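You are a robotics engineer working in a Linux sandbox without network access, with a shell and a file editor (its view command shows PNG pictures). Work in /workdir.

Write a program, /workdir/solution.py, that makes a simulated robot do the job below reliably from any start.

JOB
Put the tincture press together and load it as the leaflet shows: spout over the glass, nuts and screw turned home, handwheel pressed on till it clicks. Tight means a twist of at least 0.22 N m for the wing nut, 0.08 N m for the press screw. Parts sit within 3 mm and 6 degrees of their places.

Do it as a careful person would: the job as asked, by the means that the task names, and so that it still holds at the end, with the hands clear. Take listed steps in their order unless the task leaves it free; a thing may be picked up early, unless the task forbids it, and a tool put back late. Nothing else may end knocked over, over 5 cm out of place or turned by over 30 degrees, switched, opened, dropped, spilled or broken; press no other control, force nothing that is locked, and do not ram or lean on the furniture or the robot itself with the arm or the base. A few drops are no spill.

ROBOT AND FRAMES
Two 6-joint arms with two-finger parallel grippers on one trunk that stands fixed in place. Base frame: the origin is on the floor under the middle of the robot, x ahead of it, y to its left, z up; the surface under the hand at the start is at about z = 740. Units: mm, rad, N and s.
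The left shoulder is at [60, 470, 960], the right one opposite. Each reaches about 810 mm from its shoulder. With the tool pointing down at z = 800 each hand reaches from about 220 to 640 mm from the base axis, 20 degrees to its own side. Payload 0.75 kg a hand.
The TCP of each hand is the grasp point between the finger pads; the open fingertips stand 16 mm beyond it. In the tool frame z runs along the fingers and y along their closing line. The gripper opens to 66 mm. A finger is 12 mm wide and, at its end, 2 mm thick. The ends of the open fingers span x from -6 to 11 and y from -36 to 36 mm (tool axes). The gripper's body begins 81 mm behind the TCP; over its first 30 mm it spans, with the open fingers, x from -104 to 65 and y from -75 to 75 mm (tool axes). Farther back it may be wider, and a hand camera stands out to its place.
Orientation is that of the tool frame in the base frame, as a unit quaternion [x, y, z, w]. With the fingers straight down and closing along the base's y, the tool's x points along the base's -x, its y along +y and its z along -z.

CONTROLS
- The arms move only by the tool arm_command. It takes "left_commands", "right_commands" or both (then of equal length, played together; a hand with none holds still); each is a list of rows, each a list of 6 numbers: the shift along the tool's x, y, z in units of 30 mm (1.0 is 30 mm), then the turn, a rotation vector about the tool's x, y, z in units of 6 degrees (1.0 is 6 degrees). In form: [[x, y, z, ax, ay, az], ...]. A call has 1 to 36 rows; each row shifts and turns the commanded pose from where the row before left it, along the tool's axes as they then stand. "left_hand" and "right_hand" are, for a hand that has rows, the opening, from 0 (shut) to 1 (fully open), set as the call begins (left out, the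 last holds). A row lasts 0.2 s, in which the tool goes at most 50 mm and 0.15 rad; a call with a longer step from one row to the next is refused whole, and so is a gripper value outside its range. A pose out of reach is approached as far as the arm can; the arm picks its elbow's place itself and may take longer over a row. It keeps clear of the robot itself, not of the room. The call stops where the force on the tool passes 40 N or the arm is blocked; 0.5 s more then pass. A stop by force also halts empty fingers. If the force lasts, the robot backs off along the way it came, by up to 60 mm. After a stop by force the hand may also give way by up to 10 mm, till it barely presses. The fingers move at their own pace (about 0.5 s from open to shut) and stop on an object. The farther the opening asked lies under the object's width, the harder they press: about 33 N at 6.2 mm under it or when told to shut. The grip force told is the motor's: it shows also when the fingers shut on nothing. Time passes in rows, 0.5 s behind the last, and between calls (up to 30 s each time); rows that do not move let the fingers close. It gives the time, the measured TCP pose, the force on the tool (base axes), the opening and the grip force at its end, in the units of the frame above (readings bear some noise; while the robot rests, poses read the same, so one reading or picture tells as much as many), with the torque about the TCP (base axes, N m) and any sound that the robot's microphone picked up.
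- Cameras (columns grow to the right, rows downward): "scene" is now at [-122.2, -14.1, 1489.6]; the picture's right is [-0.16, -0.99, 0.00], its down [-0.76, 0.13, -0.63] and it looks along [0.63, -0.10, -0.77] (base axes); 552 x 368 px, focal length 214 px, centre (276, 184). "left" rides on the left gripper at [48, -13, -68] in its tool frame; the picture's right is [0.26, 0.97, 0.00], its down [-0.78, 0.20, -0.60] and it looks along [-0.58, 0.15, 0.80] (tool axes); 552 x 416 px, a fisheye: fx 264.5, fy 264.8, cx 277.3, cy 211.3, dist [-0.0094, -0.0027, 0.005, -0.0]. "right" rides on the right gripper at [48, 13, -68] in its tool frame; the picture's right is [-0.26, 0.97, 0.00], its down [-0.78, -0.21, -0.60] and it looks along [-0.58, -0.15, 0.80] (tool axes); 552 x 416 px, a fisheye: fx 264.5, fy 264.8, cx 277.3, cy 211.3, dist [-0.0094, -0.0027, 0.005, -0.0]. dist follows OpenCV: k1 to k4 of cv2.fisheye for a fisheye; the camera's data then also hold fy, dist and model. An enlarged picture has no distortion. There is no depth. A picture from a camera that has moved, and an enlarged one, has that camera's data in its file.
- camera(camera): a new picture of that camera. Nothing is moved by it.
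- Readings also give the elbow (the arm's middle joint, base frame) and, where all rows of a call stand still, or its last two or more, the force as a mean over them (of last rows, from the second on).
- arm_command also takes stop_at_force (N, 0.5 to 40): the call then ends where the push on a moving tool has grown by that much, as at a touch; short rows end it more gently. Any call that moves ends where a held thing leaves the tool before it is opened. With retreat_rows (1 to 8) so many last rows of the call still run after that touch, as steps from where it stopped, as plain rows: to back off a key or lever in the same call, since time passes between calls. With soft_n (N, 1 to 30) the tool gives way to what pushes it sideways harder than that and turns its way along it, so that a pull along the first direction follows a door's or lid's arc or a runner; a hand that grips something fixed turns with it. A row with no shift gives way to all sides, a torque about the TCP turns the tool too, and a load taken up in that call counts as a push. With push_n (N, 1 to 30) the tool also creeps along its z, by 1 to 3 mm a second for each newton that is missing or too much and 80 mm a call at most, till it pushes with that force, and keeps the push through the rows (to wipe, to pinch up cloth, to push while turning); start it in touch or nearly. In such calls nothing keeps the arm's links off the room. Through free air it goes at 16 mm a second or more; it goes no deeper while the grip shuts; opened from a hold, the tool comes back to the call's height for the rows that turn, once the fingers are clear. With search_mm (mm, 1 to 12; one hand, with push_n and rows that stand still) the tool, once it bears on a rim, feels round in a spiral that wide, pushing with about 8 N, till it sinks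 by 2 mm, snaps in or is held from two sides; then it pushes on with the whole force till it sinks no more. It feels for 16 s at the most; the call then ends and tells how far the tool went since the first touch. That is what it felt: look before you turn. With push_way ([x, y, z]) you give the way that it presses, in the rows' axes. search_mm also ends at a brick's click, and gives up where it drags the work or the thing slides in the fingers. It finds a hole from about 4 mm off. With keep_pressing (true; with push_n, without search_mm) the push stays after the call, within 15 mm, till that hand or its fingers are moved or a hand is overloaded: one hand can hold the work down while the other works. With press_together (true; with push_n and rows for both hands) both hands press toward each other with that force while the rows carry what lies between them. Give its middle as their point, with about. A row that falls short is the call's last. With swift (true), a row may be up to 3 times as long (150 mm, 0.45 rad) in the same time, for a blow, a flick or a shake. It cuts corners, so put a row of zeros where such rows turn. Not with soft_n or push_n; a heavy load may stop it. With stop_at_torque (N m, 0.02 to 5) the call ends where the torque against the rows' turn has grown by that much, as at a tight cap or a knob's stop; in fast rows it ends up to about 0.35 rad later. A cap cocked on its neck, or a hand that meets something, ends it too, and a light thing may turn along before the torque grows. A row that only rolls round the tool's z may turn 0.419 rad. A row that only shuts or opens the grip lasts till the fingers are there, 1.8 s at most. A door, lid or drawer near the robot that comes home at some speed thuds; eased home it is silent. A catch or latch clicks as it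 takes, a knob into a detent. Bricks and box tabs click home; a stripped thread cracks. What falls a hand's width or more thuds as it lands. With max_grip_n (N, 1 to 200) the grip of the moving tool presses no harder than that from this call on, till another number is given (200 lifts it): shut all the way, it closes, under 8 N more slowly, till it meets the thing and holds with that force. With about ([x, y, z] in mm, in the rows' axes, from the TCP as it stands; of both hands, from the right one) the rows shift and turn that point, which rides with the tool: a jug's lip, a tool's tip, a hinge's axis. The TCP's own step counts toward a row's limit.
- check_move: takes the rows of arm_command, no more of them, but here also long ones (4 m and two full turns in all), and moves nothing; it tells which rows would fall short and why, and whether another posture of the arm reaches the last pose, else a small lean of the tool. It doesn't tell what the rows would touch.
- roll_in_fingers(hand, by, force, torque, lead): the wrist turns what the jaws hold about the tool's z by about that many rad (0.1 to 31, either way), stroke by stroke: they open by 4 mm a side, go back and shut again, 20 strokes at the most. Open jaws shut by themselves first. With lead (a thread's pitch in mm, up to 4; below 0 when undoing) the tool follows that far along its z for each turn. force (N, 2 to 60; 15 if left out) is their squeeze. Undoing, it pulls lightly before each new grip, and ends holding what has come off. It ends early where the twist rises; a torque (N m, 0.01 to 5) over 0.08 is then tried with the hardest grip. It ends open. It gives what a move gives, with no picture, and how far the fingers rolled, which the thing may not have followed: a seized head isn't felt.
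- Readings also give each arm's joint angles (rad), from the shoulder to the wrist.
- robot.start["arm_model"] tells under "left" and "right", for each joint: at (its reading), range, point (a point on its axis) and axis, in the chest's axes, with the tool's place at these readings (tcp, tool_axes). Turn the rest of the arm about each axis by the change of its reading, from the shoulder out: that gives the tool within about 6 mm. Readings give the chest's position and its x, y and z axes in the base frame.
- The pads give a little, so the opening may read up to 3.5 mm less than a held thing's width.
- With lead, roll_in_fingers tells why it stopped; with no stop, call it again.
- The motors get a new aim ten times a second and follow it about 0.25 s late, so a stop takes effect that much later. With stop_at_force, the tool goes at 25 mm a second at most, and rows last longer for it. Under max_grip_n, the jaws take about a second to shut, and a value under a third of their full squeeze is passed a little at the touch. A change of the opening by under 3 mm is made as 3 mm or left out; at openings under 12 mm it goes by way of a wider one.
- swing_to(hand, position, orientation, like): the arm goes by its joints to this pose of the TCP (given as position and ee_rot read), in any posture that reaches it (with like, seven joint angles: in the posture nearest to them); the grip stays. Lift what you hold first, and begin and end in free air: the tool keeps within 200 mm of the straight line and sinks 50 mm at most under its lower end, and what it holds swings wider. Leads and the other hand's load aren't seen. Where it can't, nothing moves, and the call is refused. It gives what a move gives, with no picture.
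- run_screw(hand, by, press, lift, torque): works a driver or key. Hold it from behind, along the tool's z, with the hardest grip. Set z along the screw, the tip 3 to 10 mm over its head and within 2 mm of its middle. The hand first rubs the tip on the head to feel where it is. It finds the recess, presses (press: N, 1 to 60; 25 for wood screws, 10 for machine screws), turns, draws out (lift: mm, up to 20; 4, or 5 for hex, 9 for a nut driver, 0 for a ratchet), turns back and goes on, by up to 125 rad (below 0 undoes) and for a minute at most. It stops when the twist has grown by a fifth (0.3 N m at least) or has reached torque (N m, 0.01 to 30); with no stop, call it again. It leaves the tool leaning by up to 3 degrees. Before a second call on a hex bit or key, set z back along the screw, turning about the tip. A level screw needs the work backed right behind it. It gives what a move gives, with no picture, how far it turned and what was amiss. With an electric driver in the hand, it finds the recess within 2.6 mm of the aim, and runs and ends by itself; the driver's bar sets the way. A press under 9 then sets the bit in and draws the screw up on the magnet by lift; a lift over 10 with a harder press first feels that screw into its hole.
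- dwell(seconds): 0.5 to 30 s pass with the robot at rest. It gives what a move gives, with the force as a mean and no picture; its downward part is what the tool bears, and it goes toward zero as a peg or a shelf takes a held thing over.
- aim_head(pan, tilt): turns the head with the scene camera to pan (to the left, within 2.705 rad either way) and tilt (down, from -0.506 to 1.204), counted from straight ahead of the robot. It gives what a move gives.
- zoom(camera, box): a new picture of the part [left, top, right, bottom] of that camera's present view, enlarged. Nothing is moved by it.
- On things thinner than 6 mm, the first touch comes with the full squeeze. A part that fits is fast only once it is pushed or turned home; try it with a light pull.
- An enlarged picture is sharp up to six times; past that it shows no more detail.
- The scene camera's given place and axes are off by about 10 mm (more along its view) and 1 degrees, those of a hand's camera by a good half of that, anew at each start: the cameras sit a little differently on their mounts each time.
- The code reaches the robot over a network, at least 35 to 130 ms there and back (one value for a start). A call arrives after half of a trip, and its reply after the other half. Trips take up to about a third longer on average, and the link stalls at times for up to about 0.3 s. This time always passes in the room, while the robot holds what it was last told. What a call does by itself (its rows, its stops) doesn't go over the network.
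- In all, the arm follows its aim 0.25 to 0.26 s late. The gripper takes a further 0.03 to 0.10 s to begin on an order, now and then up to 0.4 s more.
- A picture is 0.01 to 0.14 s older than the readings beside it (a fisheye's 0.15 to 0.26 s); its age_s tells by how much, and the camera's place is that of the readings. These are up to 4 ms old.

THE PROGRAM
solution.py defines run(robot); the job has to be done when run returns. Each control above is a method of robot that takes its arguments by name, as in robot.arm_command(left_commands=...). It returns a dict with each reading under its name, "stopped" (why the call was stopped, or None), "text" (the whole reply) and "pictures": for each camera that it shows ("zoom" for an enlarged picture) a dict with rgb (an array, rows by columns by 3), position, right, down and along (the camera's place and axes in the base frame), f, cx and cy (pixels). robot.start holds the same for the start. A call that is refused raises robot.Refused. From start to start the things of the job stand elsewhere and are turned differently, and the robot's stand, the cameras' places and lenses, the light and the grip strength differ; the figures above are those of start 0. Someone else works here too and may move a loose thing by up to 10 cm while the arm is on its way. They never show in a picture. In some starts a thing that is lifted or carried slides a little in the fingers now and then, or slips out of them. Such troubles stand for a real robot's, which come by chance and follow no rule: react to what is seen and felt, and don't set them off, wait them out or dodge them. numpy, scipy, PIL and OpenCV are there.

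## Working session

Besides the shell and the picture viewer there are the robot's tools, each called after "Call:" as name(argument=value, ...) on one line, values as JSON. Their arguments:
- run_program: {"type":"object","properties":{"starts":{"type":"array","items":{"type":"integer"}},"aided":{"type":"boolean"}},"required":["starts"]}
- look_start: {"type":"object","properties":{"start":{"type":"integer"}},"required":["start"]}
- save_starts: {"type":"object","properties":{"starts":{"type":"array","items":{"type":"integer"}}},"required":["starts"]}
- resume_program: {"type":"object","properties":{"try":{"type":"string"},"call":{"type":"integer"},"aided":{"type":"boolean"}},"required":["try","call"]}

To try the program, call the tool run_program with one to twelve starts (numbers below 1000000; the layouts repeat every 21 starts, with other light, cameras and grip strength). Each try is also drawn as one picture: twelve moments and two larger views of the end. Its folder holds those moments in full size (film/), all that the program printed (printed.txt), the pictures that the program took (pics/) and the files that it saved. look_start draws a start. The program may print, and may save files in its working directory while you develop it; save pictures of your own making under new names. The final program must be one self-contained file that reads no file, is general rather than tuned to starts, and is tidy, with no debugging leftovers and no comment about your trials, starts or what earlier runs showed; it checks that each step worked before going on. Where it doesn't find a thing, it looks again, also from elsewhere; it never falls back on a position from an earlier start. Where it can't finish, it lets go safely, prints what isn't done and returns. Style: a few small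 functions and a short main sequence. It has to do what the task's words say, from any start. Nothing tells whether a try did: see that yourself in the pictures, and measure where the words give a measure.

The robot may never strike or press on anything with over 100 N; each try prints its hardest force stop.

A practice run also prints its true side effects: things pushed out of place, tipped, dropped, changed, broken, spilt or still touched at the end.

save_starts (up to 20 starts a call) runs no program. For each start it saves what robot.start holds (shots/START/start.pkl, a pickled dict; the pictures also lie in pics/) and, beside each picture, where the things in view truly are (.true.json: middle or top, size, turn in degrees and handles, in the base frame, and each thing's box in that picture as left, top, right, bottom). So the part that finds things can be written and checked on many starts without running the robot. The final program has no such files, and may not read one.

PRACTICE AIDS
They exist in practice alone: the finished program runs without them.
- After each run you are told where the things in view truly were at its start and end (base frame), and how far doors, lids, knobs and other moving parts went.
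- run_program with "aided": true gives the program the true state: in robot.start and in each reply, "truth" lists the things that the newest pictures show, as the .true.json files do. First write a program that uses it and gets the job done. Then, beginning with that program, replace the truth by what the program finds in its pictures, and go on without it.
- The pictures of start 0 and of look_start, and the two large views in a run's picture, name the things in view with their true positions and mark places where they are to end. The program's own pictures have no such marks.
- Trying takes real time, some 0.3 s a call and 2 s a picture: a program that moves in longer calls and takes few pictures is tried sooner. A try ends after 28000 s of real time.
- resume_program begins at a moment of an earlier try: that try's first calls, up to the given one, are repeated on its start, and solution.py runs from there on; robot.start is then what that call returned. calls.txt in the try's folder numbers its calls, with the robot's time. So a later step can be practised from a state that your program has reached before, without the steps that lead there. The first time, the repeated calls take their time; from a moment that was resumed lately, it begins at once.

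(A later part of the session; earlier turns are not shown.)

```bash
cd /workdir && cat src/1_geometry.py src/2_arm.py
```

```text
"""Assemble and load the tincture press with two camera-guided arms.

Lengths are in mm and angles in rad. Poses are 4 x 4 matrices, or stacks of them.
"""
from contextlib import suppress
from dataclasses import dataclass, field
from functools import lru_cache

import cv2
import numpy as np
from numpy.linalg import inv, norm
from scipy.ndimage import gaussian_filter1d
from scipy.optimize import least_squares
from scipy.spatial import ConvexHull
from scipy.spatial.transform import Rotation

TABLE = 740.0
PI = np.pi
RANDOM = np.random.default_rng(0)


class Setback(Exception):
    """A step did not work; it may after another look."""


class OutOfReach(Setback):
    """No way was found to carry a part."""


# ---------------------------------------------------------------- geometry

def pose(x=0, y=0, z=0, yaw=0, pitch=0, roll=0):
    """A shift followed by turns about z, y and x. Arrays give a stack of poses."""
    v = np.stack(np.broadcast_arrays(x, y, z, yaw, pitch, roll), -1).astype(float)
    T = np.zeros(v.shape[:-1] + (4, 4))
    turns = Rotation.from_euler("ZYX", v.reshape(-1, 6)[:, 3:]).as_matrix()
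    T[..., :3, :3] = turns.reshape(v.shape[:-1] + (3, 3))
    T[..., :3, 3], T[..., 3, 3] = v[..., :3], 1
    return T


def twist(v):
    """The pose of a shift and a rotation vector."""
    v = np.asarray(v, float)
    T = np.zeros(v.shape[:-1] + (4, 4))
    T[..., :3, :3] = Rotation.from_rotvec(v[..., 3:]).as_matrix()
    T[..., :3, 3], T[..., 3, 3] = v[..., :3], 1
    return T


def untwist(T):
    return np.concatenate([T[..., :3, 3], Rotation.from_matrix(T[..., :3, :3]).as_rotvec()], -1)


def place(T, points):
    """Points of shape (n, 3), taken through one pose or a stack of them."""
    return points @ np.swapaxes(T[..., :3, :3], -1, -2) + T[..., None, :3, 3]


def unit(v):
    return v / norm(v)


def mesh(*axes):
    """Every combination of the values, as one flat array for each axis."""
    return [a.ravel() for a in np.meshgrid(*axes, indexing="ij")]


def around(n):
    return np.arange(n) * 2 * PI / n


def heading(T):
    return np.arctan2(T[..., 1, 0], T[..., 0, 0])


def lean(T):
    return np.arccos(np.clip(T[..., 2, 2], -1, 1))


def apart(A, B):
    """How far two poses differ: their height counts half and their turn at a lever of 40 mm."""
    return norm(np.r_[(A - B)[:3, 3] * [1, 1, 0.5], untwist(inv(A) @ B)[3:] * 40])


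# ---------------------------------------------------------------- arms

UPPER_ARM, CROOK, FOREARM, HAND, FINGERTIP, WIDEST = 305.86, 0.196, 300.0, 199.75, 16.0, 66.0
LOWEST_JOINTS = np.array([-2.2, -1.5, 0.5, -1.4, 0.4, -2.95])
HIGHEST_JOINTS = np.array([2.2, 1.21, 2.95, 1.4, 2.12, 2.95])


class Arm:
    """One arm with its camera. Joints and poses are true ones: the readings plus the calibration."""

    def __init__(self, robot, name):
        self.robot, self.name, self.side = robot, name, 1 if name == "right" else -1
        self.shoulder = np.array([60, -470 * self.side, 960.0])
        self.offsets, self.mount_error = np.zeros(6), np.zeros(6)
        self.sag, self.heard_snap, self.stalls, self.misses = np.zeros(6), False, 0, []
        self.take(robot.start)
        self.restart()
        self.lens = Lens(robot.start["pictures"][name])
        self.mount = inv(self.forward(self.read)) @ self.lens.given

    def take(self, reply):
        self.read = np.array(reply[self.name + "_joint angles"])[[0, 1, 3, 4, 5, 6]]
        self.gap = reply[self.name + "_finger_gap"]
        self.force = np.array(reply[self.name + "_force"])
        self.torque = -np.array(reply[self.name + "_torque"]) @ self.forward(self.read)[:3, 2]
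        self.heard_snap |= "snap" in reply["text"]
        self.stopped = reply.get("stopped") or ("out of reach" if "out of reach" in reply["text"] else None)
        self.reply = reply

    @property
    def joints(self):
        return self.read + self.offsets

    @property
    def tool(self):
        return self.forward(self.joints)

    @property
    def camera(self):
        """The camera's pose in the tool's frame."""
        return twist(self.mount_error) @ self.mount

    def elbow(self, q):
        return (pose(*self.shoulder, self.side * q[..., 0], q[..., 1] + CROOK)
                @ pose(z=UPPER_ARM, pitch=q[..., 2] - CROOK))

    def forward(self, q):
        return (self.elbow(q) @ pose(z=FOREARM, yaw=self.side * q[..., 3], pitch=q[..., 4])
                @ pose(z=HAND, yaw=self.side * q[..., 5]))

    def inverse(self, T):
        wrist = T[..., :3, 3] - HAND * T[..., :3, 2] - self.shoulder
        far, waist = norm(wrist, axis=-1), np.arctan2(wrist[..., 1], wrist[..., 0])
        bend = np.arccos(np.clip((far**2 - UPPER_ARM**2 - FOREARM**2) / (2 * UPPER_ARM * FOREARM), -1, 0.962))
        upper = np.arccos(wrist[..., 2] / far) - np.arctan2(FOREARM * np.sin(bend), UPPER_ARM + FOREARM * np.cos(bend))
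        M = np.swapaxes(pose(yaw=waist, pitch=upper + bend), -1, -2) @ T
        return np.stack([self.side * waist, upper - CROOK, bend + CROOK,
                         self.side * np.arctan2(M[..., 1, 2], M[..., 0, 2]), lean(M),
                         self.side * np.arctan2(M[..., 2, 1], -M[..., 2, 0])], -1)

    def allows(self, q, spare=0.0):
        """Whether the joints are in their ranges and the elbow does not stick out at the robot's side."""
        read = q - self.offsets
        reach = UPPER_ARM * np.sin(q[..., 1] + CROOK) + FOREARM * np.sin(q[..., 1] + q[..., 2])
        return np.all((read > LOWEST_JOINTS + spare) & (read < HIGHEST_JOINTS - spare), -1) & (reach > 240 * np.sin(q[..., 0]))

    def misgivings(self, tools):
        """A cost for poses like those in which something went wrong before."""
        return sum((20 * np.exp(-(norm((tools - T)[..., :3, 3], axis=-1) / 120) ** 2
                                - (norm((tools - T)[..., :3, :3], axis=(-1, -2)) / 0.6) ** 2) for T in self.misses), 0)

    def lag(self, q, way):
        """How far the readings rest from the aim after the joints came along the given way (+1 or -1)."""
        play = np.array([5.5, 4 + 11 * np.sin(max(q[1] + CROOK, 0)), 9, 4, 4, 4]) / 1000
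        return self.sag + [0, 0.003 + play[1], 0.012, 0, 0, 0] - play * way

    def restart(self):
        """Go on from where the arm is, after a move that ended on its own terms."""
        self.plan, self.way = self.read, np.zeros(6)
        self.aim = self.read - self.lag(self.read, 0)

    def learn(self, share):
        """Take in where the soft joints came to rest. What sag cannot explain is an error in the aim as reckoned."""
        sag = self.sag + share * np.clip(self.read - self.plan, -0.03, 0.03)
        self.sag = np.clip(sag, -0.008, 0.008)
        self.aim = self.aim + sag - self.sag

    @property
    def planned(self):
        return self.forward(self.plan + self.offsets)

    def rows(self, path, step=15, turn=0.13, reversal=0.002):
        """Rows of [shift, turn] that lead gently through the joint angles and take up the joints' play."""
        path, aims = np.vstack([self.plan, path - self.offsets]), [self.aim]
        for here, there in zip(path, path[1:]):
            self.way = np.clip(self.way + (there - here) / reversal, -1, 1)
            aims += [here - self.lag(here, self.way), there - self.lag(there, self.way)]
        aims = resample(np.array(aims), np.arange(len(aims)), np.linspace(0, len(aims) - 1, 8 * len(aims) - 7))
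        moves = steps(self.forward(aims))
        cost = np.r_[0, np.cumsum(np.maximum(norm(moves[:, :3], axis=1) / step, norm(moves[:, 3:], axis=1) / turn))]
        ramp = np.arange(int(cost[-1] * 1.05) + 3)
        pace = np.minimum(np.minimum(ramp + 1, ramp[::-1] + 0.5), 2)
        aims = resample(aims, cost, np.r_[0, np.cumsum(pace)] / pace.sum() * cost[-1])
        self.plan, self.aim = path[-1], aims[-1]
        poses = self.forward(aims)
        poses[:, :3, 3] = poses[:, :3, 3].round(1)      # as the controller rounds each row
        return np.vstack([steps(poses), np.zeros(6)])

    def roll(self, angle, pace=0.4):
        """Rows that turn the last joint alone; clockwise, looking along the fingers, is positive."""
        count = int(abs(angle) / pace) + 1
        self.plan, self.aim = (q + [0, 0, 0, 0, 0, self.side * angle] for q in (self.plan, self.aim))
        return np.vstack([np.tile([0, 0, 0, 0, 0, angle / count], (count, 1)), np.zeros(6)])

    def send(self, rows, opening=None, **options):
        """Play the rows; whether they ran to their end."""
        scaled = (rows / np.repeat([30, np.radians(6)], 3)).tolist()
        if opening is not None:
            options[self.name + "_hand"] = float(np.clip(opening / WIDEST, 0, 1))
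        for first in range(0, len(scaled), 36):
            self.take(self.robot.arm_command(**{self.name + "_commands": scaled[first:first + 36]}, **options))
            if self.stopped or "push_n" in options:
                self.restart()
                return not self.stopped
        return True

    def fly(self, rows):
        """Play rows that are meant to meet nothing."""
        if not self.send(rows):
            raise Setback(f"the {self.name} arm was stopped: {self.stopped}")

    def glide(self, goal, step=15):
        """Go along a straight line, into touch if need be."""
        here = self.planned
        move = untwist(inv(here) @ goal)
        count = int(max(norm(move[:3]) / 15, norm(move[3:]) / 0.15)) + 1
        path = self.inverse(here @ twist(np.outer(np.arange(1, count + 1) / count, move)))
        return self.send(self.rows(self.within_limits(path, self.plan), step, reversal=0.005))

    def within_limits(self, path, first):
        path = np.unwrap(np.vstack([first, path]), axis=0)[1:]
        return np.clip(path, LOWEST_JOINTS + self.offsets, HIGHEST_JOINTS + self.offsets)

    def settle(self, goal, within=1.0):
        """Come down to a pose in free air, each joint from one side, until the readings agree with it."""
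        end, above = self.inverse(np.array([goal, pose(z=7) @ goal]))
        if not self.allows(end, -0.02) or abs(end - self.joints).max() > 1:
            raise Setback(f"the {self.name} arm is at the end of its reach")
        run_up = np.where(above > end, 1, -1) * np.clip(abs(above - end), 0.004, 0.06)
        for share in (0.8, 0.5, 0.3, 0):
            self.fly(np.vstack([self.rows(end + run_up), self.rows(end)]))
            if apart(self.tool, goal) < within:
                break
            self.learn(share)

    def push(self, force, **options):
        """Press straight down with a force in N."""
        self.send(np.zeros((5, 6)), push_n=force, push_way=(-self.tool[2, :3]).tolist(), **options)

    def grip(self, opening, force=200):
        return self.send(np.zeros((3, 6)), opening, max_grip_n=force)

    def clear(self, lens, X, gap):
        """Which points of the camera's frame are in a picture and not behind a finger."""
        seen = lens.shows(lens.project(X)) & (X[:, 2] > 0.55 * norm(X, axis=1))
        for side, finger in zip((-1, 1), FINGERS):
            to_finger = pose(y=-side * gap / 2) @ self.camera
            seen &= ~finger.hides(place(to_finger, X), to_finger[:3, 3], 1.0)
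        return seen

    def look(self, shape=None, T=None):
        """A picture from the hand's camera, enlarged on a shape at T if that is small enough."""
        X = place(inv(self.tool @ self.camera) @ T, shape.cloud) if shape else np.zeros((0, 3))
        pixels = self.lens.project(X[self.clear(self.lens, X, self.gap)])
        half = max(np.ptp(pixels, axis=0).max() / 2 + 28, 50) if len(pixels) else np.inf
        if half > 150:
            return View(self, self.robot.camera(camera=self.name)["pictures"][self.name])
        middle = np.clip((pixels.min(0) + pixels.max(0)) / 2, half, self.lens.size - half)
        box = np.r_[middle - half, middle + half].tolist()
        return View(self, self.robot.zoom(camera=self.name, box=box)["pictures"]["zoom"])


def steps(poses):
    return untwist(inv(poses[:-1]) @ poses[1:])


def resample(path, marks, wanted):
    return np.stack([np.interp(wanted, marks, column) for column in path.T], -1)
```

```bash
cd /workdir && cat src/3_camera.py src/4_shapes.py
```

```text
# ---------------------------------------------------------------- cameras

class Lens:
    """The projection of one picture, fisheye or not, and the camera's pose as the robot gives it."""

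    def __init__(self, picture):
        self.focal = np.array([picture["f"], picture.get("fy", picture["f"])])
        self.centre = np.array([picture["cx"], picture["cy"]]) - 0.5
        self.size = np.array(picture["rgb"].shape[1::-1])
        self.bulge = picture["dist"] if picture.get("model") == "fisheye" else None
        axes = Rotation.from_matrix(np.transpose([picture[k] for k in ("right", "down", "along")]))
        self.given = twist(np.r_[picture["position"], axes.as_rotvec()])

    def project(self, X):
        if self.bulge is None:
            return self.centre + self.focal * X[..., :2] / np.maximum(X[..., 2:], 1e-3)
        off = np.hypot(X[..., :1], X[..., 1:2]) + 1e-9
        angle = np.minimum(np.arctan2(off, X[..., 2:]), 1.6)
        return self.centre + self.focal * X[..., :2] * angle * np.polyval([*self.bulge[::-1], 1], angle**2) / off

    def shows(self, pixels, margin=3):
        return np.all((pixels >= margin) & (pixels < self.size - 1 - margin), -1)


# ---------------------------------------------------------------- shapes

def circle(r, z, x=0, y=0, n=48):
    return np.c_[x + r * np.cos(around(n)), y + r * np.sin(around(n)), np.full(n, z)]


def rectangle(x0, x1, y0, y1, z):
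    return np.array([(x0, y0, z), (x1, y0, z), (x1, y1, z), (x0, y1, z)], float)


def prism(outline, other_z):
    return np.vstack([outline, outline * [1, 1, 0] + [0, 0, other_z]])


def cylinder(r, z0, z1, x=0, y=0):
    return prism(circle(r, z0, x, y, 20), z1)


def upright(r, z0, z1):
    return r, (0, 0, z0), (0, 0, z1)


def edge(corners, closed=True, far_side=False):
    """Rows of point, direction and a flag for edges that only show where they face away from the eye."""
    corners = np.array(corners, float)
    corners = np.vstack([corners, corners[:1]]) if closed else corners
    marks = np.r_[0, np.cumsum(norm(np.diff(corners, axis=0), axis=1))]
    count = int(2.6 * np.sqrt(marks[-1])) + 1
    wanted = (np.arange(count) + 0.5) / count * marks[-1]
    points = resample(corners, marks, wanted)
    along = resample(corners, marks, wanted + 0.01) - points
    return np.c_[points, along / norm(along, axis=1)[:, None], np.full(count, far_side)]


class Solid:
    """A convex body, with a convex hollow if it has one."""

    def __init__(self, corners, hollow=None):
        self.corners, self.hollow = np.array(corners, float), None if hollow is None else Solid(hollow)
        self.faces = np.unique(ConvexHull(self.corners).equations.round(4), axis=0)

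    def span(self, points, eye, grow):
        """The stretch of each line from a point (0) to the eye (1) that lies inside."""
        room = grow - self.faces[:, 3] - points @ self.faces[:, :3].T
        rate = (eye - points) @ self.faces[:, :3].T + 1e-9
        return (np.where(rate < 0, room / rate, 0).max(1).clip(0, None),
                np.where(rate > 0, room / rate, 1).min(1).clip(None, 1))

    def hides(self, points, eye, grow=-0.4):
        enter, leave = self.span(points, eye, grow)
        if self.hollow is None:
            return enter < leave
        first, last = self.hollow.span(points, eye, -grow)
        return (enter < leave) & ((first > enter) | (last < leave))


def tube(outer, inner, z0, z1, y=0):
    return Solid(cylinder(outer, z0, z1, 0, y), cylinder(inner + 0.2, z0 - 1, z1 + 1, 0, y))


@dataclass(eq=False)
class Grasp:
    tool: np.ndarray    # the tool's pose in the part's frame
    width: float
    opening: float
    firm: bool = True   # fit to mount the part with, not just to shift it on the table
    squeeze: float = 200


def grasps(y, z, yaws, floor, width, opening, tilts=(0, 0.2, 0.4, 0.6, 0.8), frame=np.eye(4), **kind):
    """Grasps at a point y from the axis, turned round the axis and tilted, with the fingertips above a floor."""
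    yaw, tilt = mesh(yaws, np.unique(np.r_[tilts, np.negative(tilts)]))
    depth = np.minimum((z - floor - 6 * abs(np.sin(tilt))) / np.cos(tilt), 12)
    tools = frame @ pose(z=z, yaw=yaw) @ pose(y=y, pitch=PI + tilt) @ pose(x=-3.5, z=depth - FINGERTIP)
    return [Grasp(tool, width, opening, **kind) for tool in tools]


@dataclass(eq=False)
class Shape:
    """What a part looks like and how it is held. Its origin is the middle of its underside."""
    name: str
    colour: str
    face: float                                     # the height over the table at which that colour shows
    solids: list
    edges: list
    rounds: list = field(default_factory=list)      # the radius and the two ends of each cylinder
    grasps: list = field(default_factory=list)
    turns: int = 0                                  # its symmetry about z; 0 for a round part
    spin: float = 0                                 # how far it may have turned about z unnoticed
    rests: tuple = (np.eye(4),)                     # the poses that it can lie in
    leans: tuple = ()                               # others that it can be let go in
    support: float = 0.55                           # the share of its edges that a good picture shows

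    def __post_init__(self):
        self.edges = np.vstack(self.edges)
        self.corners = np.vstack([solid.corners for solid in self.solids])
        self.cloud = np.vstack([self.corners, self.edges[:, :3]])
        self.height = self.corners[:, 2].max()
        self.radius = norm(self.corners[:, :2], axis=1).max()

    def middle(self, T):
        """The upright frame at the middle of the shape at T."""
        return pose(*place(T, np.array([[0, 0, self.height / 2]]))[0], heading(T))

    def yaws(self, step):
        """The turns about z that look different."""
        return np.arange(0, 2 * PI / self.turns - 1e-6, step) if self.turns else np.zeros(1)

    def outline(self, eye):
        """The points and directions of the edges that an eye in the shape's frame sees."""
        rows = [self.edges]
        for r, *ends in self.rounds:
            axis = unit(np.subtract(*ends))
            side = np.cross(axis, eye - ends[0])
            share = min(r / norm(side), 1)
            for sign in (-1, 1):
                rows.append(edge(ends + r * (sign * np.sqrt(1 - share**2) * unit(side)
                                             + share * unit(np.cross(side, axis))), False))
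        rows = np.vstack(rows)
        faces_eye = np.sum((eye - rows[:, :3]) * np.cross(rows[:, 3:6], [0, 0, 1]), 1) > 0
        rows = rows[~(faces_eye & (rows[:, 6] > 0))]
        rows = rows[~self.hides(rows[:, :3], eye)]
        return rows[:, :3], rows[:, 3:6]

    def hides(self, points, eye, grow=-0.4):
        return np.any([solid.hides(points, eye, grow) for solid in self.solids], 0) & (self.colour != "clear")


def rim_edges(outer, inner, z0, z1, y):
    return [edge(circle(outer, z0, 0, y)), edge(circle(outer, z1, 0, y), far_side=True),
            edge(circle(inner, z0, 0, y)), edge(circle(inner, z1, 0, y)[::-1], far_side=True)]


AXIS_Y, GLASS_Y, POSTS = 26.8, -57.6, (-75, 75)
BLOCK = rectangle(-93.8, 93.8, -30, 83.4, 53.9)
WING = np.array([(8.5, 0, 2.1), (12, 0, 4.2), (20, 0, 12), (20, 0, 21), (14, 0, 22), (7, 0, 11)])
WINGS = [WING * [side, 1, 1] for side in (-1, 1)]
LYING, TIPPED = (pose(z=8.5 * np.cos(dip), roll=PI / 2 + dip) @ pose(z=-11) for dip in (0, 0.55))
ROLLED = LYING @ pose(yaw=[0, -0.31, 0.31])     # a lying nut rolls on its hub until a wing meets the table
SPOKE = np.array([(11, -6, 19), (23, -8, 19), (29, -4.5, 19), (29, 4.5, 19), (23, 8, 19), (11, 6, 19)], float)
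SPOKES = place(pose(yaw=around(4)), SPOKE)
HEXAGON = place(pose(yaw=PI / 6), circle(12.7, 102, n=6))
ANY_WAY = around(24)

BASE = Shape(
    "base", "blue", 54, turns=1, support=0.45,
    solids=[Solid(prism(BLOCK, 6)), Solid(prism(rectangle(-100, 100, -86, 86, 6), 0))]
    + [Solid(cylinder(r, 55, top, x, AXIS_Y)) for x in POSTS for r, top in ((7, 175), (4, 209))]
    + [tube(55.3, 50.5, 55, 59, y=AXIS_Y), tube(25.5, 21.7, 7, 10.5, y=GLASS_Y)],
    edges=[edge(BLOCK), edge(BLOCK * [1, 1, 0] + [0, 0, 8.5]), edge(rectangle(-100, 100, -86, 86, 6))]
    + [edge([corner, corner * [1, 1, 0] + [0, 0, 8]], False) for corner in BLOCK]
    + rim_edges(55.3, 50.5, 55.5, 59.3, AXIS_Y) + rim_edges(25.5, 21.8, 7.4, 10.8, GLASS_Y)
    + [edge(circle(r, z, x, AXIS_Y)) for x in POSTS for r, z in ((7, 55), (7, 175), (3, 209))],
    rounds=[(r, (x, AXIS_Y, z0), (x, AXIS_Y, z1)) for x in POSTS for r, z0, z1 in ((7, 55, 175), (4, 175, 207))],
    grasps=[grasp for x in POSTS for grasp in grasps(0, 135, ANY_WAY, 60, 14, 60, (0.5, 0.65, 0.8), frame=pose(x, AXIS_Y))])
GLASS = Shape(
    "glass", "clear", 26,
    solids=[Solid(cylinder(21, 0, 44))],
    edges=[edge(circle(r, z)) for r, z in ((21, 44), (17.7, 44), (21, 0.5))]
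    + [edge(circle(21, z)[::-1], far_side=True) for z in (38.4, 40.6)], rounds=[upright(21, 2, 42)],
    grasps=grasps(0, 33, ANY_WAY, 23, 42, 62))
PAN = Shape(
    "pan", "bright", 10, turns=1, spin=0.08,
    solids=[Solid(cylinder(50, 0, 3)), tube(50, 46.2, 3, 18), Solid(cylinder(3.7, 3, 13)),
            Solid(place(pose(0, -50, 8.8, roll=PI / 2), cylinder(2.7, 0, 36)))],
    edges=[edge(circle(50, 18)), edge(circle(46.2, 18)), edge(circle(2.6, 13)),
           edge(place(pose(0, -45.9, 8.8, roll=PI / 2), circle(2.5, 0)))],
    rounds=[(2.7, (0, -52, 8.8), (0, -79, 8.8))],
    grasps=grasps(48, 13, ANY_WAY[np.cos(ANY_WAY) > -0.85], 6.5, 4, 24)
    + grasps(-48, 13, ANY_WAY[np.cos(ANY_WAY) < 0.85], 6.5, 4, 24))
DISC = Shape(
    "disc", "bright", 10,
    solids=[tube(29, 4.2, 0, 10)],
    edges=[edge(circle(29, 8.8)), edge(circle(29, 0)), edge(circle(4.4, 10))],
    grasps=grasps(0, 7, ANY_WAY, 2, 58, 66))
SLEEVE = Shape(
    "sleeve", "bright", 65,
    solids=[tube(33, 29.5, 0, 65)],
    edges=[edge(circle(33, 65)), edge(circle(29.5, 63.8))], rounds=[upright(33, 2, 63)],
    grasps=[grasp for y in (-31.3, 31.3) for grasp in grasps(y, 57, ANY_WAY, 45, 3.5, 22, (0, 0.25, 0.5))])
BUNDLE = Shape(
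    "bundle", "herb", 36, support=0.45,
    solids=[Solid(cylinder(26, 0, 40))],
    edges=[edge(circle(24.5, 40))], rounds=[upright(26.5, 8, 32)],
    grasps=grasps(0, 32, ANY_WAY, 24, 53, 66, squeeze=5))
PLATE = Shape(
    "plate", "dark", 10,
    solids=[Solid(cylinder(29, 0, 7.7)), Solid(cylinder(12, 7, 34))],
    edges=[edge(circle(29, 7.7)), edge(circle(29, 0.3)), edge(circle(12, 34)), edge(circle(9, 34))],
    rounds=[upright(12, 8, 33)],
    grasps=grasps(0, 27, ANY_WAY, 17, 24, 46))
BAR = Shape(
    "crossbar", "green", 16, turns=2, spin=0.05,
    solids=[Solid(prism(rectangle(-92, 92, -15, 15, 16), 0)), Solid(cylinder(12, 16, 22))],
    edges=[edge(rectangle(-92, 92, -15, 15, 16)), edge(rectangle(-92, 92, -15, 15, 0)),
           edge(circle(12, 22)), edge(circle(7.3, 22)), edge(circle(12, 16))]
    + [edge(circle(r, z, x)) for x in POSTS for r, z in ((5.5, 16), (4.5, 15))],
    grasps=grasps(0, 10, around(2), 3, 30, 54) + grasps(0, 24, ANY_WAY, 16.3, 24, 44, (0.4, 0.55, 0.7), firm=False))
FRAME = Shape(
    "base with crossbar", "blue", 54, support=0.45, rounds=BASE.rounds,
    solids=BASE.solids + [Solid(solid.corners + [0, AXIS_Y, 175]) for solid in BAR.solids],
    edges=[BASE.edges[abs(BASE.edges[:, 2] - 57.5) > 2.2], BAR.edges + [0, AXIS_Y, 175, 0, 0, 0, 0]])
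NUT = Shape(
    "wing nut", "bright", 9, turns=2, spin=0.18, support=0.45, rests=(np.eye(4), LYING, TIPPED),
    leans=(*ROLLED[1:], *(pose(z=8.5 * abs(np.sin(roll)), roll=roll) for roll in (-0.55, -0.4, -0.2, 0.2, 0.4, 0.55))),
    solids=[Solid(cylinder(8.5, 0, 11))] + [Solid(np.vstack([w + [0, 1.75, 0], w - [0, 1.75, 0]])) for w in WINGS],
    edges=[edge(circle(r, z)) for r in (8.5, 5.1) for z in (0, 11.1)]
    + [edge(w[k:k + 2] + [0, y, 0], False) for w in WINGS for y in (-1.75, 1.75) for k in range(5)],
    rounds=[upright(8.45, 0, 11)],
    grasps=grasps(0, 16, around(2) + PI / 2, 7, 40, 56, (0, 0.2, 0.4, 0.6))
    + grasps(0, 7, around(2), 1.5, 17, 40, (0, 0.4, 0.7), firm=False)
    + grasps(0, 8.5, around(2), 2, 13, 36, (0, 0.3, 0.55, 0.8), inv(LYING) @ pose(y=5.5), firm=False)
    + [grasp for rest in (*ROLLED, TIPPED) for grasp in grasps(
        0, 8.5, around(2) + PI / 2, 0, 40, 54, (0.2, 0.45, 0.65, 0.85), inv(rest) @ pose(y=-5), firm=False, squeeze=6)])
SCREW = Shape(
    "press screw", "bright", 110, turns=2, spin=0.2,
    solids=[Solid(prism(HEXAGON, 86)), Solid(prism(rectangle(-4, 4, -4, 4, 110), 102)),
            Solid(cylinder(5.8, 42, 86)), Solid(cylinder(4.5, 0, 42))],
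    edges=[edge(HEXAGON), edge(HEXAGON - [0, 0, 16]), edge(rectangle(-4, 4, -4, 4, 109)),
           edge(rectangle(-4, 4, -4, 4, 102))]
    + [edge([corner, corner - [0, 0, 16]], False) for corner in HEXAGON],
    rounds=[upright(5.8, 43, 85), upright(4.5, 2, 41)],
    grasps=grasps(0, 96, around(6) + PI / 2, 87, 22, 44))
WHEEL = Shape(
    "handwheel", "red", 18, turns=4, spin=0.12,
    solids=[Solid(cylinder(11, 0, 20))] + [Solid(prism(spoke, 9)) for spoke in SPOKES],
    edges=[edge(circle(10, 20)), edge(circle(11, 0))]
    + [edge(spoke - [0, 0, 1], False, True) for spoke in SPOKES] + [edge(spoke - [0, 0, 10], False) for spoke in SPOKES],
    grasps=grasps(0, 14, around(4), 7, 58, 66))
HOLDER = Shape(
    "holder", "pine", 40, turns=4, spin=0.08,
    solids=[Solid(prism(rectangle(-30, 30, -30, 30, 40), 0))],
    edges=[edge(rectangle(-30, 30, -30, 30, 40)), edge(rectangle(-30, 30, -30, 30, 0))]
    + [edge([corner, corner - [0, 0, 40]], False) for corner in rectangle(-30, 30, -30, 30, 40)])

FINGER = np.array([(x, y, z) for z, xs, ys in ((15.7, (-0.7, 9.5), (0, 1.5)), (-41, (-22, 26), (4, 22)),
                                               (-48, (-26, 30), (4, 28)), (-71, (-20, 24), (5, 29)))
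                   for x in xs for y in ys], float)
FINGERS = [Solid(FINGER * [1, side, 1]) for side in (-1, 1)]
FINGER_LINE = np.array([(-12.7, 2.7, -18.3), (-0.7, 0, 15.7), (9.5, 0, 15.4), (9.5, 1.2, 15.4), (19.1, 12, -23.3)])
OPEN_FINGERS = Shape(
    "fingers", "dark", 0, solids=[Solid(cylinder(1, 0, 1))],
    edges=[edge((FINGER_LINE[k:k + 2] + [0, WIDEST / 2, 0]) * [1, side, 1], False) for k in (0, 1, 3) for side in (-1, 1)])
```

```bash
cd /workdir && cat src/5_vision.py src/6_room.py src/7_finding.py
```

```text
# ---------------------------------------------------------------- seeing

class View(Lens):
    """One picture from a hand camera."""

    def __init__(self, arm, picture):
        super().__init__(picture)
        self.arm, self.read, self.gap = arm, arm.read, arm.gap
        self.in_tool = inv(arm.forward(self.read)) @ self.given
        self.pixels = picture["rgb"]

    @property
    def rgb(self):
        return np.float32(self.pixels) / 255

    def pose_for(self, offsets, mount_error):
        return self.arm.forward(self.read + offsets) @ twist(mount_error) @ self.in_tool

    @property
    def pose(self):
        return self.pose_for(self.arm.offsets, self.arm.mount_error)

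    @property
    def tool(self):
        return self.pose @ inv(self.arm.camera)

    def outline(self, shape, T, others=()):
        """Visible edge points of a shape at T, in its own frame, with their pixels and normals."""
        to_camera = inv(self.pose) @ T
        eye = inv(to_camera)[:3, 3]
        points, along = shape.outline(eye)
        seen = self.arm.clear(self, place(to_camera, points), self.gap) | (shape is OPEN_FINGERS)
        for other, at in others:
            to_other = inv(at) @ T
            seen &= ~other.hides(place(to_other, points), place(to_other, eye[None])[0], 0.2)
        points, along = points[seen], along[seen]
        pixels = self.project(place(to_camera, points))
        run = self.project(place(to_camera, points + 0.1 * along)) - pixels
        return points, pixels, run[:, ::-1] * [1, -1] / (norm(run, axis=1)[:, None] + 1e-9)

    def scale(self, T):
        return self.focal[0] / norm(T[:3, 3] - self.pose[:3, 3])

    @lru_cache(3)
    def smooth(self, size):
        return cv2.GaussianBlur(np.sqrt(self.rgb + 0.01), (0, 0), 0.7 * size)

    @lru_cache(1)
    def edge_strengths(self):
        """For eight directions, how strong an edge lies at each pixel."""
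        dx, dy = (cv2.Scharr(self.smooth(1), cv2.CV_32F, *d) / 32 for d in ((1, 0), (0, 1)))
        xx, xy, yy = (np.einsum("ijk,ijk->ij", a, b) for a, b in ((dx, dx), (dx, dy), (dy, dy)))
        strength = 255 * np.clip(np.sqrt(xx + yy) * 20 - 0.2, 0, 1)
        return [np.uint8(strength * ((c * c * xx + 2 * c * s * xy + s * s * yy) / (xx + yy + 1e-9)) ** 4)
                for c, s in np.float32(circle(1, 0, n=16)[:8, :2])]

    @lru_cache(6)
    def edge_maps(self, spread):
        """The same within `spread` pixels."""
        near = (cv2.dilate(strength, np.ones((spread | 1, spread | 1))) for strength in self.edge_strengths())
        return np.array([np.pad(cv2.GaussianBlur(image, (0, 0), spread / 2)[1:-1, 1:-1], 1) for image in near])

    def edge_merit(self, shape, T, moves, blur, others):
        """For each of the poses T @ moves, how much of the shape's outline the picture shows."""
        points, _, normals = (a[::2] for a in self.outline(shape, T, others))
        maps = self.edge_maps(2 ** int(np.log2(np.clip(blur * self.scale(T), 1, 32)) + 0.5))
        pixels = self.project(place(inv(self.pose) @ T @ moves, points))
        u, v = np.moveaxis(np.clip(pixels + 0.5, 0, self.size - 1).astype(int), -1, 0)
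        direction = np.round(np.arctan2(normals[:, 1], normals[:, 0]) * 8 / PI).astype(int) % 8
        return maps[direction, v, u].sum(1, dtype=float)

    def nearest_edges(self, pixels, normals, window):
        """The distance along each normal to the likeliest edge within the window, and whether there is one."""
        size = 2 ** int(np.log2(max(window / 3, 1)))
        offs = np.arange(-window - size, window + size + 0.01, size / 2)
        across = normals[:, None, ::-1] * [1, -1]
        line = pixels[:, None] + offs[:, None] * normals[:, None]
        colours = sum(sample(self.smooth(size), line + k * size * across) for k in (-1.5, 0, 1.5)) / 3
        slope = norm(gaussian_filter1d(colours, 1.0, axis=1, order=1, mode="nearest"), axis=2) * 1.15
        before, peak, after = slope[:, :-2], slope[:, 1:-1], slope[:, 2:]
        merit = ((peak >= before) & (peak > after)) * np.minimum(peak, 0.06) * np.exp(-1.4 * (offs[1:-1] / window) ** 2)
        best = np.arange(len(pixels)), merit.argmax(1)
        shift = (before[best] - after[best]) / (before[best] - 2 * peak[best] + after[best] - 1e-9)
        return offs[1:-1][best[1]] + size / 4 * np.clip(shift, -1, 1), (merit[best] > 0) & (peak[best] > 0.011)


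def sample(image, pixels):
    return cv2.remap(image, pixels.astype(np.float32), None, cv2.INTER_LINEAR, borderMode=cv2.BORDER_REPLICATE)


def search(view, shape, T, modes, others):
    """The mix of the modes (rows of small moves) that best lays the shape on the picture's edges."""
    trials = np.vstack([np.zeros(len(modes)), RANDOM.normal(size=(4000, len(modes)))])
    for blur in np.geomspace(max(abs(modes[:3, :3]).max() / 2.5, 1), 0.6, 7):
        moves = twist(trials @ modes)
        merit = view.edge_merit(shape, T @ moves[0], inv(moves[0]) @ moves, blur, others)
        best = trials[np.argsort(-merit * np.exp(-0.005 * np.sum(trials**2, 1)))[:30]]
        scatter = RANDOM.multivariate_normal(np.zeros(len(modes)), 0.3 * np.cov(best.T), 1200)
        trials = np.vstack([best, np.tile(best, (40, 1)) + scatter])
    return best[0]


def refine(view, shape, T, modes, mix, others, windows):
    """Draw the outline onto the nearest edges, within ever smaller windows."""
    for window in windows:
        points, pixels, normals = view.outline(shape, T @ twist(mix @ modes), others)
        if len(points) < 8:
            return T, 0.0
        reach = max(window * view.scale(T), 2)
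        offs, found = view.nearest_edges(pixels, normals, reach)
        moved = view.project(place(inv(view.pose) @ T @ twist((mix + 1e-3 * np.eye(len(mix))) @ modes), points))
        rates = np.sum((moved - pixels) * normals, -1) / 1e-3
        weights = found / (1 + (offs / (0.4 * reach)) ** 2) ** 2 / (0.7 * reach) ** 2
        mix = mix + np.linalg.solve(np.eye(len(mix)) + rates * weights @ rates.T, rates @ (weights * offs) - mix)
    return T @ twist(mix @ modes), np.sum(found & (abs(offs) < 0.5 * reach)) / max(len(points), 25)


def fit(view, shape, T, doubt, others=(), axes=None, windows=(2, 1.5, 1, 0.6, 0.6)):
    """The pose of a shape that is expected within `doubt` of T, along and about the axes of a frame.

    Gives the pose and the share of the visible edges that were found there.
    """
    axes = inv(T) @ (shape.middle(T) if axes is None else axes)
    modes = np.vstack([untwist(axes @ twist(1e-3 * np.diag(doubt)) @ inv(axes)) / 1e-3, [0, 0, 0, 0, 0, shape.spin]])
    mixes = np.zeros(len(modes)), search(view, shape, T, modes, others)
    return max((refine(view, shape, T, modes, mix, others, windows) for mix in mixes), key=lambda found: found[1])


def calibrate(arms, sightings, bases):
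    """Find the joint offsets, camera mounts and base poses that explain where the cameras saw the base.

    A sighting is a view, the base's pose in its camera's frame and that pose's number in `bases`.
    """
    def misses(x):
        frames = pose(x[24::3], x[25::3], TABLE, x[26::3]) @ pose(0, AXIS_Y, 100)
        out = []
        for arm, values in zip(arms, x[:24].reshape(2, 12)):
            out.append(values / np.repeat([0.015, 0.04, 6, 0.006], 3))
            out.append((twist(values[6:]) @ arm.mount @ arm.fingers_seen)[:3, 3] / 0.3)
            own = [(v.read, v.in_tool @ seen @ pose(0, AXIS_Y, 100), n) for v, seen, n in sightings if v.arm is arm]
            if own:
                read, seen, number = map(np.array, zip(*own))
                found = arm.forward(read + values[:6]) @ twist(values[6:]) @ seen
                out.append((untwist(inv(frames[number]) @ found) / np.repeat([0.7, 0.0025], 3)).ravel())
        return np.concatenate(out)

    start = np.concatenate([np.r_[arm.offsets, arm.mount_error] for arm in arms]
                           + [(*T[:2, 3], heading(T)) for T in bases])
    x = least_squares(misses, start, loss="soft_l1", f_scale=2, x_scale="jac", ftol=1e-5).x
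    for arm, values in zip(arms, x[:24].reshape(2, 12)):
        arm.offsets, arm.mount_error = values[:6], values[6:]
    bases[:] = pose(x[24::3], x[25::3], TABLE, x[26::3])


# ---------------------------------------------------------------- room to move

CELL, MAP_CORNER, MAP_SIZE = 2.0, np.array([-60, -840]), np.array([420, 840])
MAP_X, MAP_Y = np.indices(MAP_SIZE) * CELL + MAP_CORNER[:, None, None]
MARGINS = np.array([0, 2, 4, 6, 10, 14, 20, 30])
CROWDING = np.array([np.inf, np.inf, 30, 16, 9, 5, 2.5, 1, 0])      # the cost of keeping just so many margins


def cells(points):
    index = np.clip((points[..., :2] - MAP_CORNER) / CELL + 0.5, 0, MAP_SIZE - 1).astype(np.int32)
    return index[..., 0], index[..., 1]


def footprint(points):
    hull = cv2.convexHull(np.ascontiguousarray(np.transpose(cells(points)[::-1])))
    return cv2.fillConvexPoly(np.zeros(MAP_SIZE, np.uint8), hull, 1) > 0


def covered(solid, T):
    cover = footprint(place(T, solid.corners))
    return cover & ~footprint(place(T, solid.hollow.corners)) if solid.hollow and lean(T) < 0.3 else cover


def widen(image, radius):
    size = 2 * int(radius / CELL) + 1
    return cv2.dilate(image, cv2.getStructuringElement(cv2.MORPH_ELLIPSE, (size, size)))


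def depth_inside(mask):
    return cv2.distanceTransform(np.uint8(mask), cv2.DIST_L2, 5) * CELL


def lattice(xs, ys, zs, spacing=11):
    """Points all over the two z faces of a box."""
    return np.transpose(mesh(*(np.linspace(a, b, int((b - a) / spacing) + 2) for a, b in (xs, ys)), zs))


FINGER_POINTS = np.vstack([lattice((-2 - 0.35 * back, 10 + 0.3 * back), (0, 2 + 0.33 * back), [FINGERTIP - back])
                           for back in (0, 8, 18, 30, 44, 60)])
HAND_POINTS = np.vstack([lattice((-38, 30), (-77, 77), (-75, -102)), lattice((42, 66), (-28, 28), (-73, -95)),
                         lattice((-116, -45), (-25, 25), (-100, -142)), lattice((-35, 35), (-35, 35), (-150, -220), 24)])
FOREARM_POINTS = np.vstack([circle(42, z, n=8) for z in range(60, 320, 25)])


class Terrain:
    """The heights of what stands on the table, and of what may stand beyond the stretch that the parts lie on."""

    def __init__(self, things, beyond):
        from_shoulder = np.hypot(MAP_X - 60, abs(MAP_Y) - 470)
        height = TABLE + np.select([from_shoulder < 75, from_shoulder < 115, MAP_X < 180], [270, 110, 95], -4)
        height = height.astype(np.float32)
        for shape, T in things:
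            for solid in shape.solids:
                cover = covered(solid, T)
                height[cover] = np.maximum(height[cover], place(T, solid.corners)[:, 2].max())
        self.levels = np.stack([widen(height, margin) for margin in MARGINS], -1).astype(np.int16)
        self.unknown = TABLE + np.select([beyond < 70, abs(MAP_Y) > 630, MAP_X > 260], [-8, 900, 275], -8)
        self.free = depth_inside((beyond < 20) & (height < TABLE))

    def crowding(self, arm, q, opening, load=np.zeros((0, 3)), drop=0):
        """For each set of joint angles, a cost that grows as the arm and its load come near to things."""
        costs, opening = [np.zeros(0)], np.broadcast_to(opening, len(q))
        for first in range(0, len(q), 300):
            some = slice(first, first + 300)
            tools, fingers = arm.forward(q[some]), FINGER_POINTS + opening[some, None, None] * [0, 0.5, 0]
            body = np.hstack([place(tools, HAND_POINTS), place(arm.elbow(q[some]), FOREARM_POINTS)]) - [0, 0, 6]
            points = np.hstack([body, place(tools, fingers), place(tools, fingers * [1, -1, 1]), place(tools, load)])
            spots, z = cells(points), points[..., 2] - drop
            kept = np.all(z[..., None] > self.levels[spots] - 0.5, 1).sum(1)
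            costs.append(CROWDING[kept] + 0.3 * np.sum(z < self.unknown[spots], 1))
        return np.concatenate(costs)

    def route(self, arm, goal, load=np.zeros((0, 3))):
        """Joint angles that lift the tool, swing it over what is in the way and lower it onto the goal."""
        ends, best = (arm.planned, goal), (np.inf, None)
        for level in np.arange(max(T[2, 3] for T in ends), TABLE + 480, 20):
            up, down = (arm.inverse(pose(z=np.linspace(0, level - T[2, 3], 12)) @ T) for T in ends)
            up, down = arm.within_limits(up, arm.plan), arm.within_limits(down, down[0])
            across = np.linspace(up[-1], down[-1], int(abs(up[-1] - down[-1]).max() / 0.04) + 2)
            cost = (min(self.crowding(arm, across, arm.gap, load, 18).max(), 200) + 0.06 * (level - TABLE)
                    + 0.3 * min(self.crowding(arm, np.vstack([up[2:], down[2:]]), arm.gap, load).max(), 200))
            if cost < best[0]:
                best = cost, np.vstack([up, across, down[::-1]])
            if best[0] < 0.06 * (level + 20 - TABLE):
                break
        return best[1]

# ---------------------------------------------------------------- finding things by their colour

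# Logarithms of redness, yellowness and brightness against the table's wood, and the spread of the last.
COLOURS = {"wood": (0, 0, 0, 0.5), "bright": (-0.24, -0.25, 0.85, 0.45), "clear": (-0.2, -0.18, 0.55, 0.7),
           "dark": (-0.21, -0.25, -0.95, 0.45), "herb": (-0.17, 0.02, 0.85, 0.4), "pine": (-0.06, 0.1, 0.6, 0.35),
           "blue": (-0.45, -0.45, 0.5, 0.5), "green": (-0.62, 0.03, 0.45, 0.5), "red": (0.72, -0.13, -0.25, 0.5)}
WORKTOP = (MAP_X > 170) & (MAP_X < 720) & (abs(MAP_Y) < 780)


def likeness(view, colours):
    """For each of the colours, how much each pixel looks like it."""
    tones = np.log(cv2.GaussianBlur(view.rgb, (0, 0), 0.7) + 0.03) @ np.float32([[1, 0, 0], [-1, 1, 1], [0, -1, 0]])
    tones -= np.percentile(tones[::4, ::4], 88, (0, 1))
    for _ in range(3):
        wood = np.exp(-100 * (tones[..., 0] ** 2 + tones[..., 1] ** 2))
        tones -= np.tensordot(wood, tones) / wood.sum()
    tones[..., 2] -= cv2.blur(wood * tones[..., 2], (101, 101)) / (cv2.blur(wood, (101, 101)) + 0.01)
    for *middle, spread in map(COLOURS.get, colours):
        yield np.exp(-0.5 * (tones - middle) ** 2 @ np.array([0.07 + 0.2 * norm(middle[:2])] * 2 + [spread]) ** -2)


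def unhidden(view, things):
    """The pixels that neither the fingers nor the known things cover."""
    mask = cv2.circle(np.zeros(view.size[::-1], np.float32), view.centre.astype(int).tolist(), 258, 1, -1)
    bodies = [place(view.tool @ pose(y=side * view.gap / 2), finger.corners) for side, finger in zip((-1, 1), FINGERS)]
    bodies = [(body[:, None] + body).reshape(-1, 3) / 2 for body in bodies]
    for body in bodies + [place(T, solid.corners) for shape, T in things for solid in shape.solids]:
        cv2.fillConvexPoly(mask, cv2.convexHull(view.project(place(inv(view.pose), body)).astype(np.int32)), 0)
    return cv2.erode(mask, np.ones((5, 5)))


def from_above(views, colour, height, things=()):
    """Maps, at a height over the table, of where the views show a colour and where they show wood."""
    total = np.zeros((*MAP_SIZE, 3), np.float32) + [0, 0.005, 0.05]
    for view in views:
        X = place(inv(view.pose), np.dstack([MAP_X, MAP_Y, np.full(MAP_SIZE, TABLE + height)]))
        mask, pixels = unhidden(view, things), view.project(X)
        layers = np.dstack([*likeness(view, (colour, "wood")), mask]) * mask[..., None]
        total += sample(layers, pixels) * (view.shows(pixels) * (400 / norm(X, axis=2)) ** 4)[..., None]
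    for known, T in things:
        total[widen(np.uint8(footprint(place(T, known.corners))), 5) > 0] = 0, 0.8, 1
    return np.float32(total[..., 0] / total[..., 2]), np.float32(total[..., 1] / total[..., 2])


def table_top(views):
    """A map of the distance inside the table's edge."""
    wood = cv2.morphologyEx(np.uint8(from_above(views, "wood", 0)[1] > 0.5), cv2.MORPH_OPEN, np.ones((9, 9)))
    patches = cv2.connectedComponents(wood)[1]
    largest = patches == np.bincount(patches[wood > 0]).argmax()
    top = footprint(np.c_[MAP_X[largest], MAP_Y[largest]])
    return depth_inside(top) - depth_inside(~top)


def herb_share(view, T):
    """How much of the bundle's top at T shows the colour of herbs."""
    points = np.vstack([circle(r, BUNDLE.height, n=r) for r in (8, 14, 19)])
    X = place(inv(view.pose) @ T, points)
    greenness = np.log(view.smooth(2)) @ np.float32([-2, 4, -2])
    herb = sample(greenness, view.project(X)[None])[0] > np.percentile(greenness, 30) + 0.14
    seen = view.arm.clear(view, X, view.gap)
    return np.sum(seen & herb) / max(seen.sum(), 10)


def stencils(shape, T):
    """Filters for the shape's face less its border, and for the table round it."""
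    T, reach = pose(*MAP_CORNER + 200) @ T, int((shape.radius + 28) / CELL)
    crop = lambda mask: np.float32(mask[100 - reach:101 + reach, 100 - reach:101 + reach])
    face = crop(np.any([covered(solid, T) for solid in shape.solids if place(T, solid.corners)[:, 2].max() > shape.face - 12], 0))
    whole = crop(np.any([footprint(place(T, solid.corners)) for solid in shape.solids], 0))
    border, ring = widen(face, 10) - widen(face, 2), widen(whole, 26) - widen(whole, 8)
    face *= 1 + 3 * widen(1 - face, 8)
    return face / face.sum() - border / border.sum(), ring / ring.sum()


def guesses(views, shape, things, zone=WORKTOP, count=1):
    """The likeliest poses of a shape on the table."""
    colour, wood = from_above(views, shape.colour, shape.face, things)
    turned = np.concatenate([pose(yaw=(around(16) if lean(rest) else shape.yaws(10 / shape.radius))) @ rest for rest in shape.rests])
    merits, which = np.zeros(MAP_SIZE), np.zeros(MAP_SIZE, int)
    for k, (face, ring) in enumerate(stencils(shape, T) for T in turned):
        merit = cv2.filter2D(colour, -1, face) * cv2.filter2D(wood, -1, ring) * zone
        merits, which = np.maximum(merits, merit), np.where(merit > merits, k, which)
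    for _ in range(count):
        best = np.unravel_index(merits.argmax(), MAP_SIZE)
        if merits[best] > 0.03:
            yield pose(MAP_X[best], MAP_Y[best], TABLE) @ turned[which[best]]
        merits *= np.hypot(MAP_X - MAP_X[best], MAP_Y - MAP_Y[best]) > shape.radius + 10


def rivals(shape, T):
    """The poses that a rough look cannot tell from T."""
    if shape is NUT and T[2, 3] < TABLE + 20:
        return np.concatenate([pose(*NUT.middle(T)[:2, 3], TABLE, around(12)) @ rest for rest in NUT.rests])
    return T @ pose(yaw=shape.yaws(PI / 8)) if shape in (NUT, SCREW) else [T]
```

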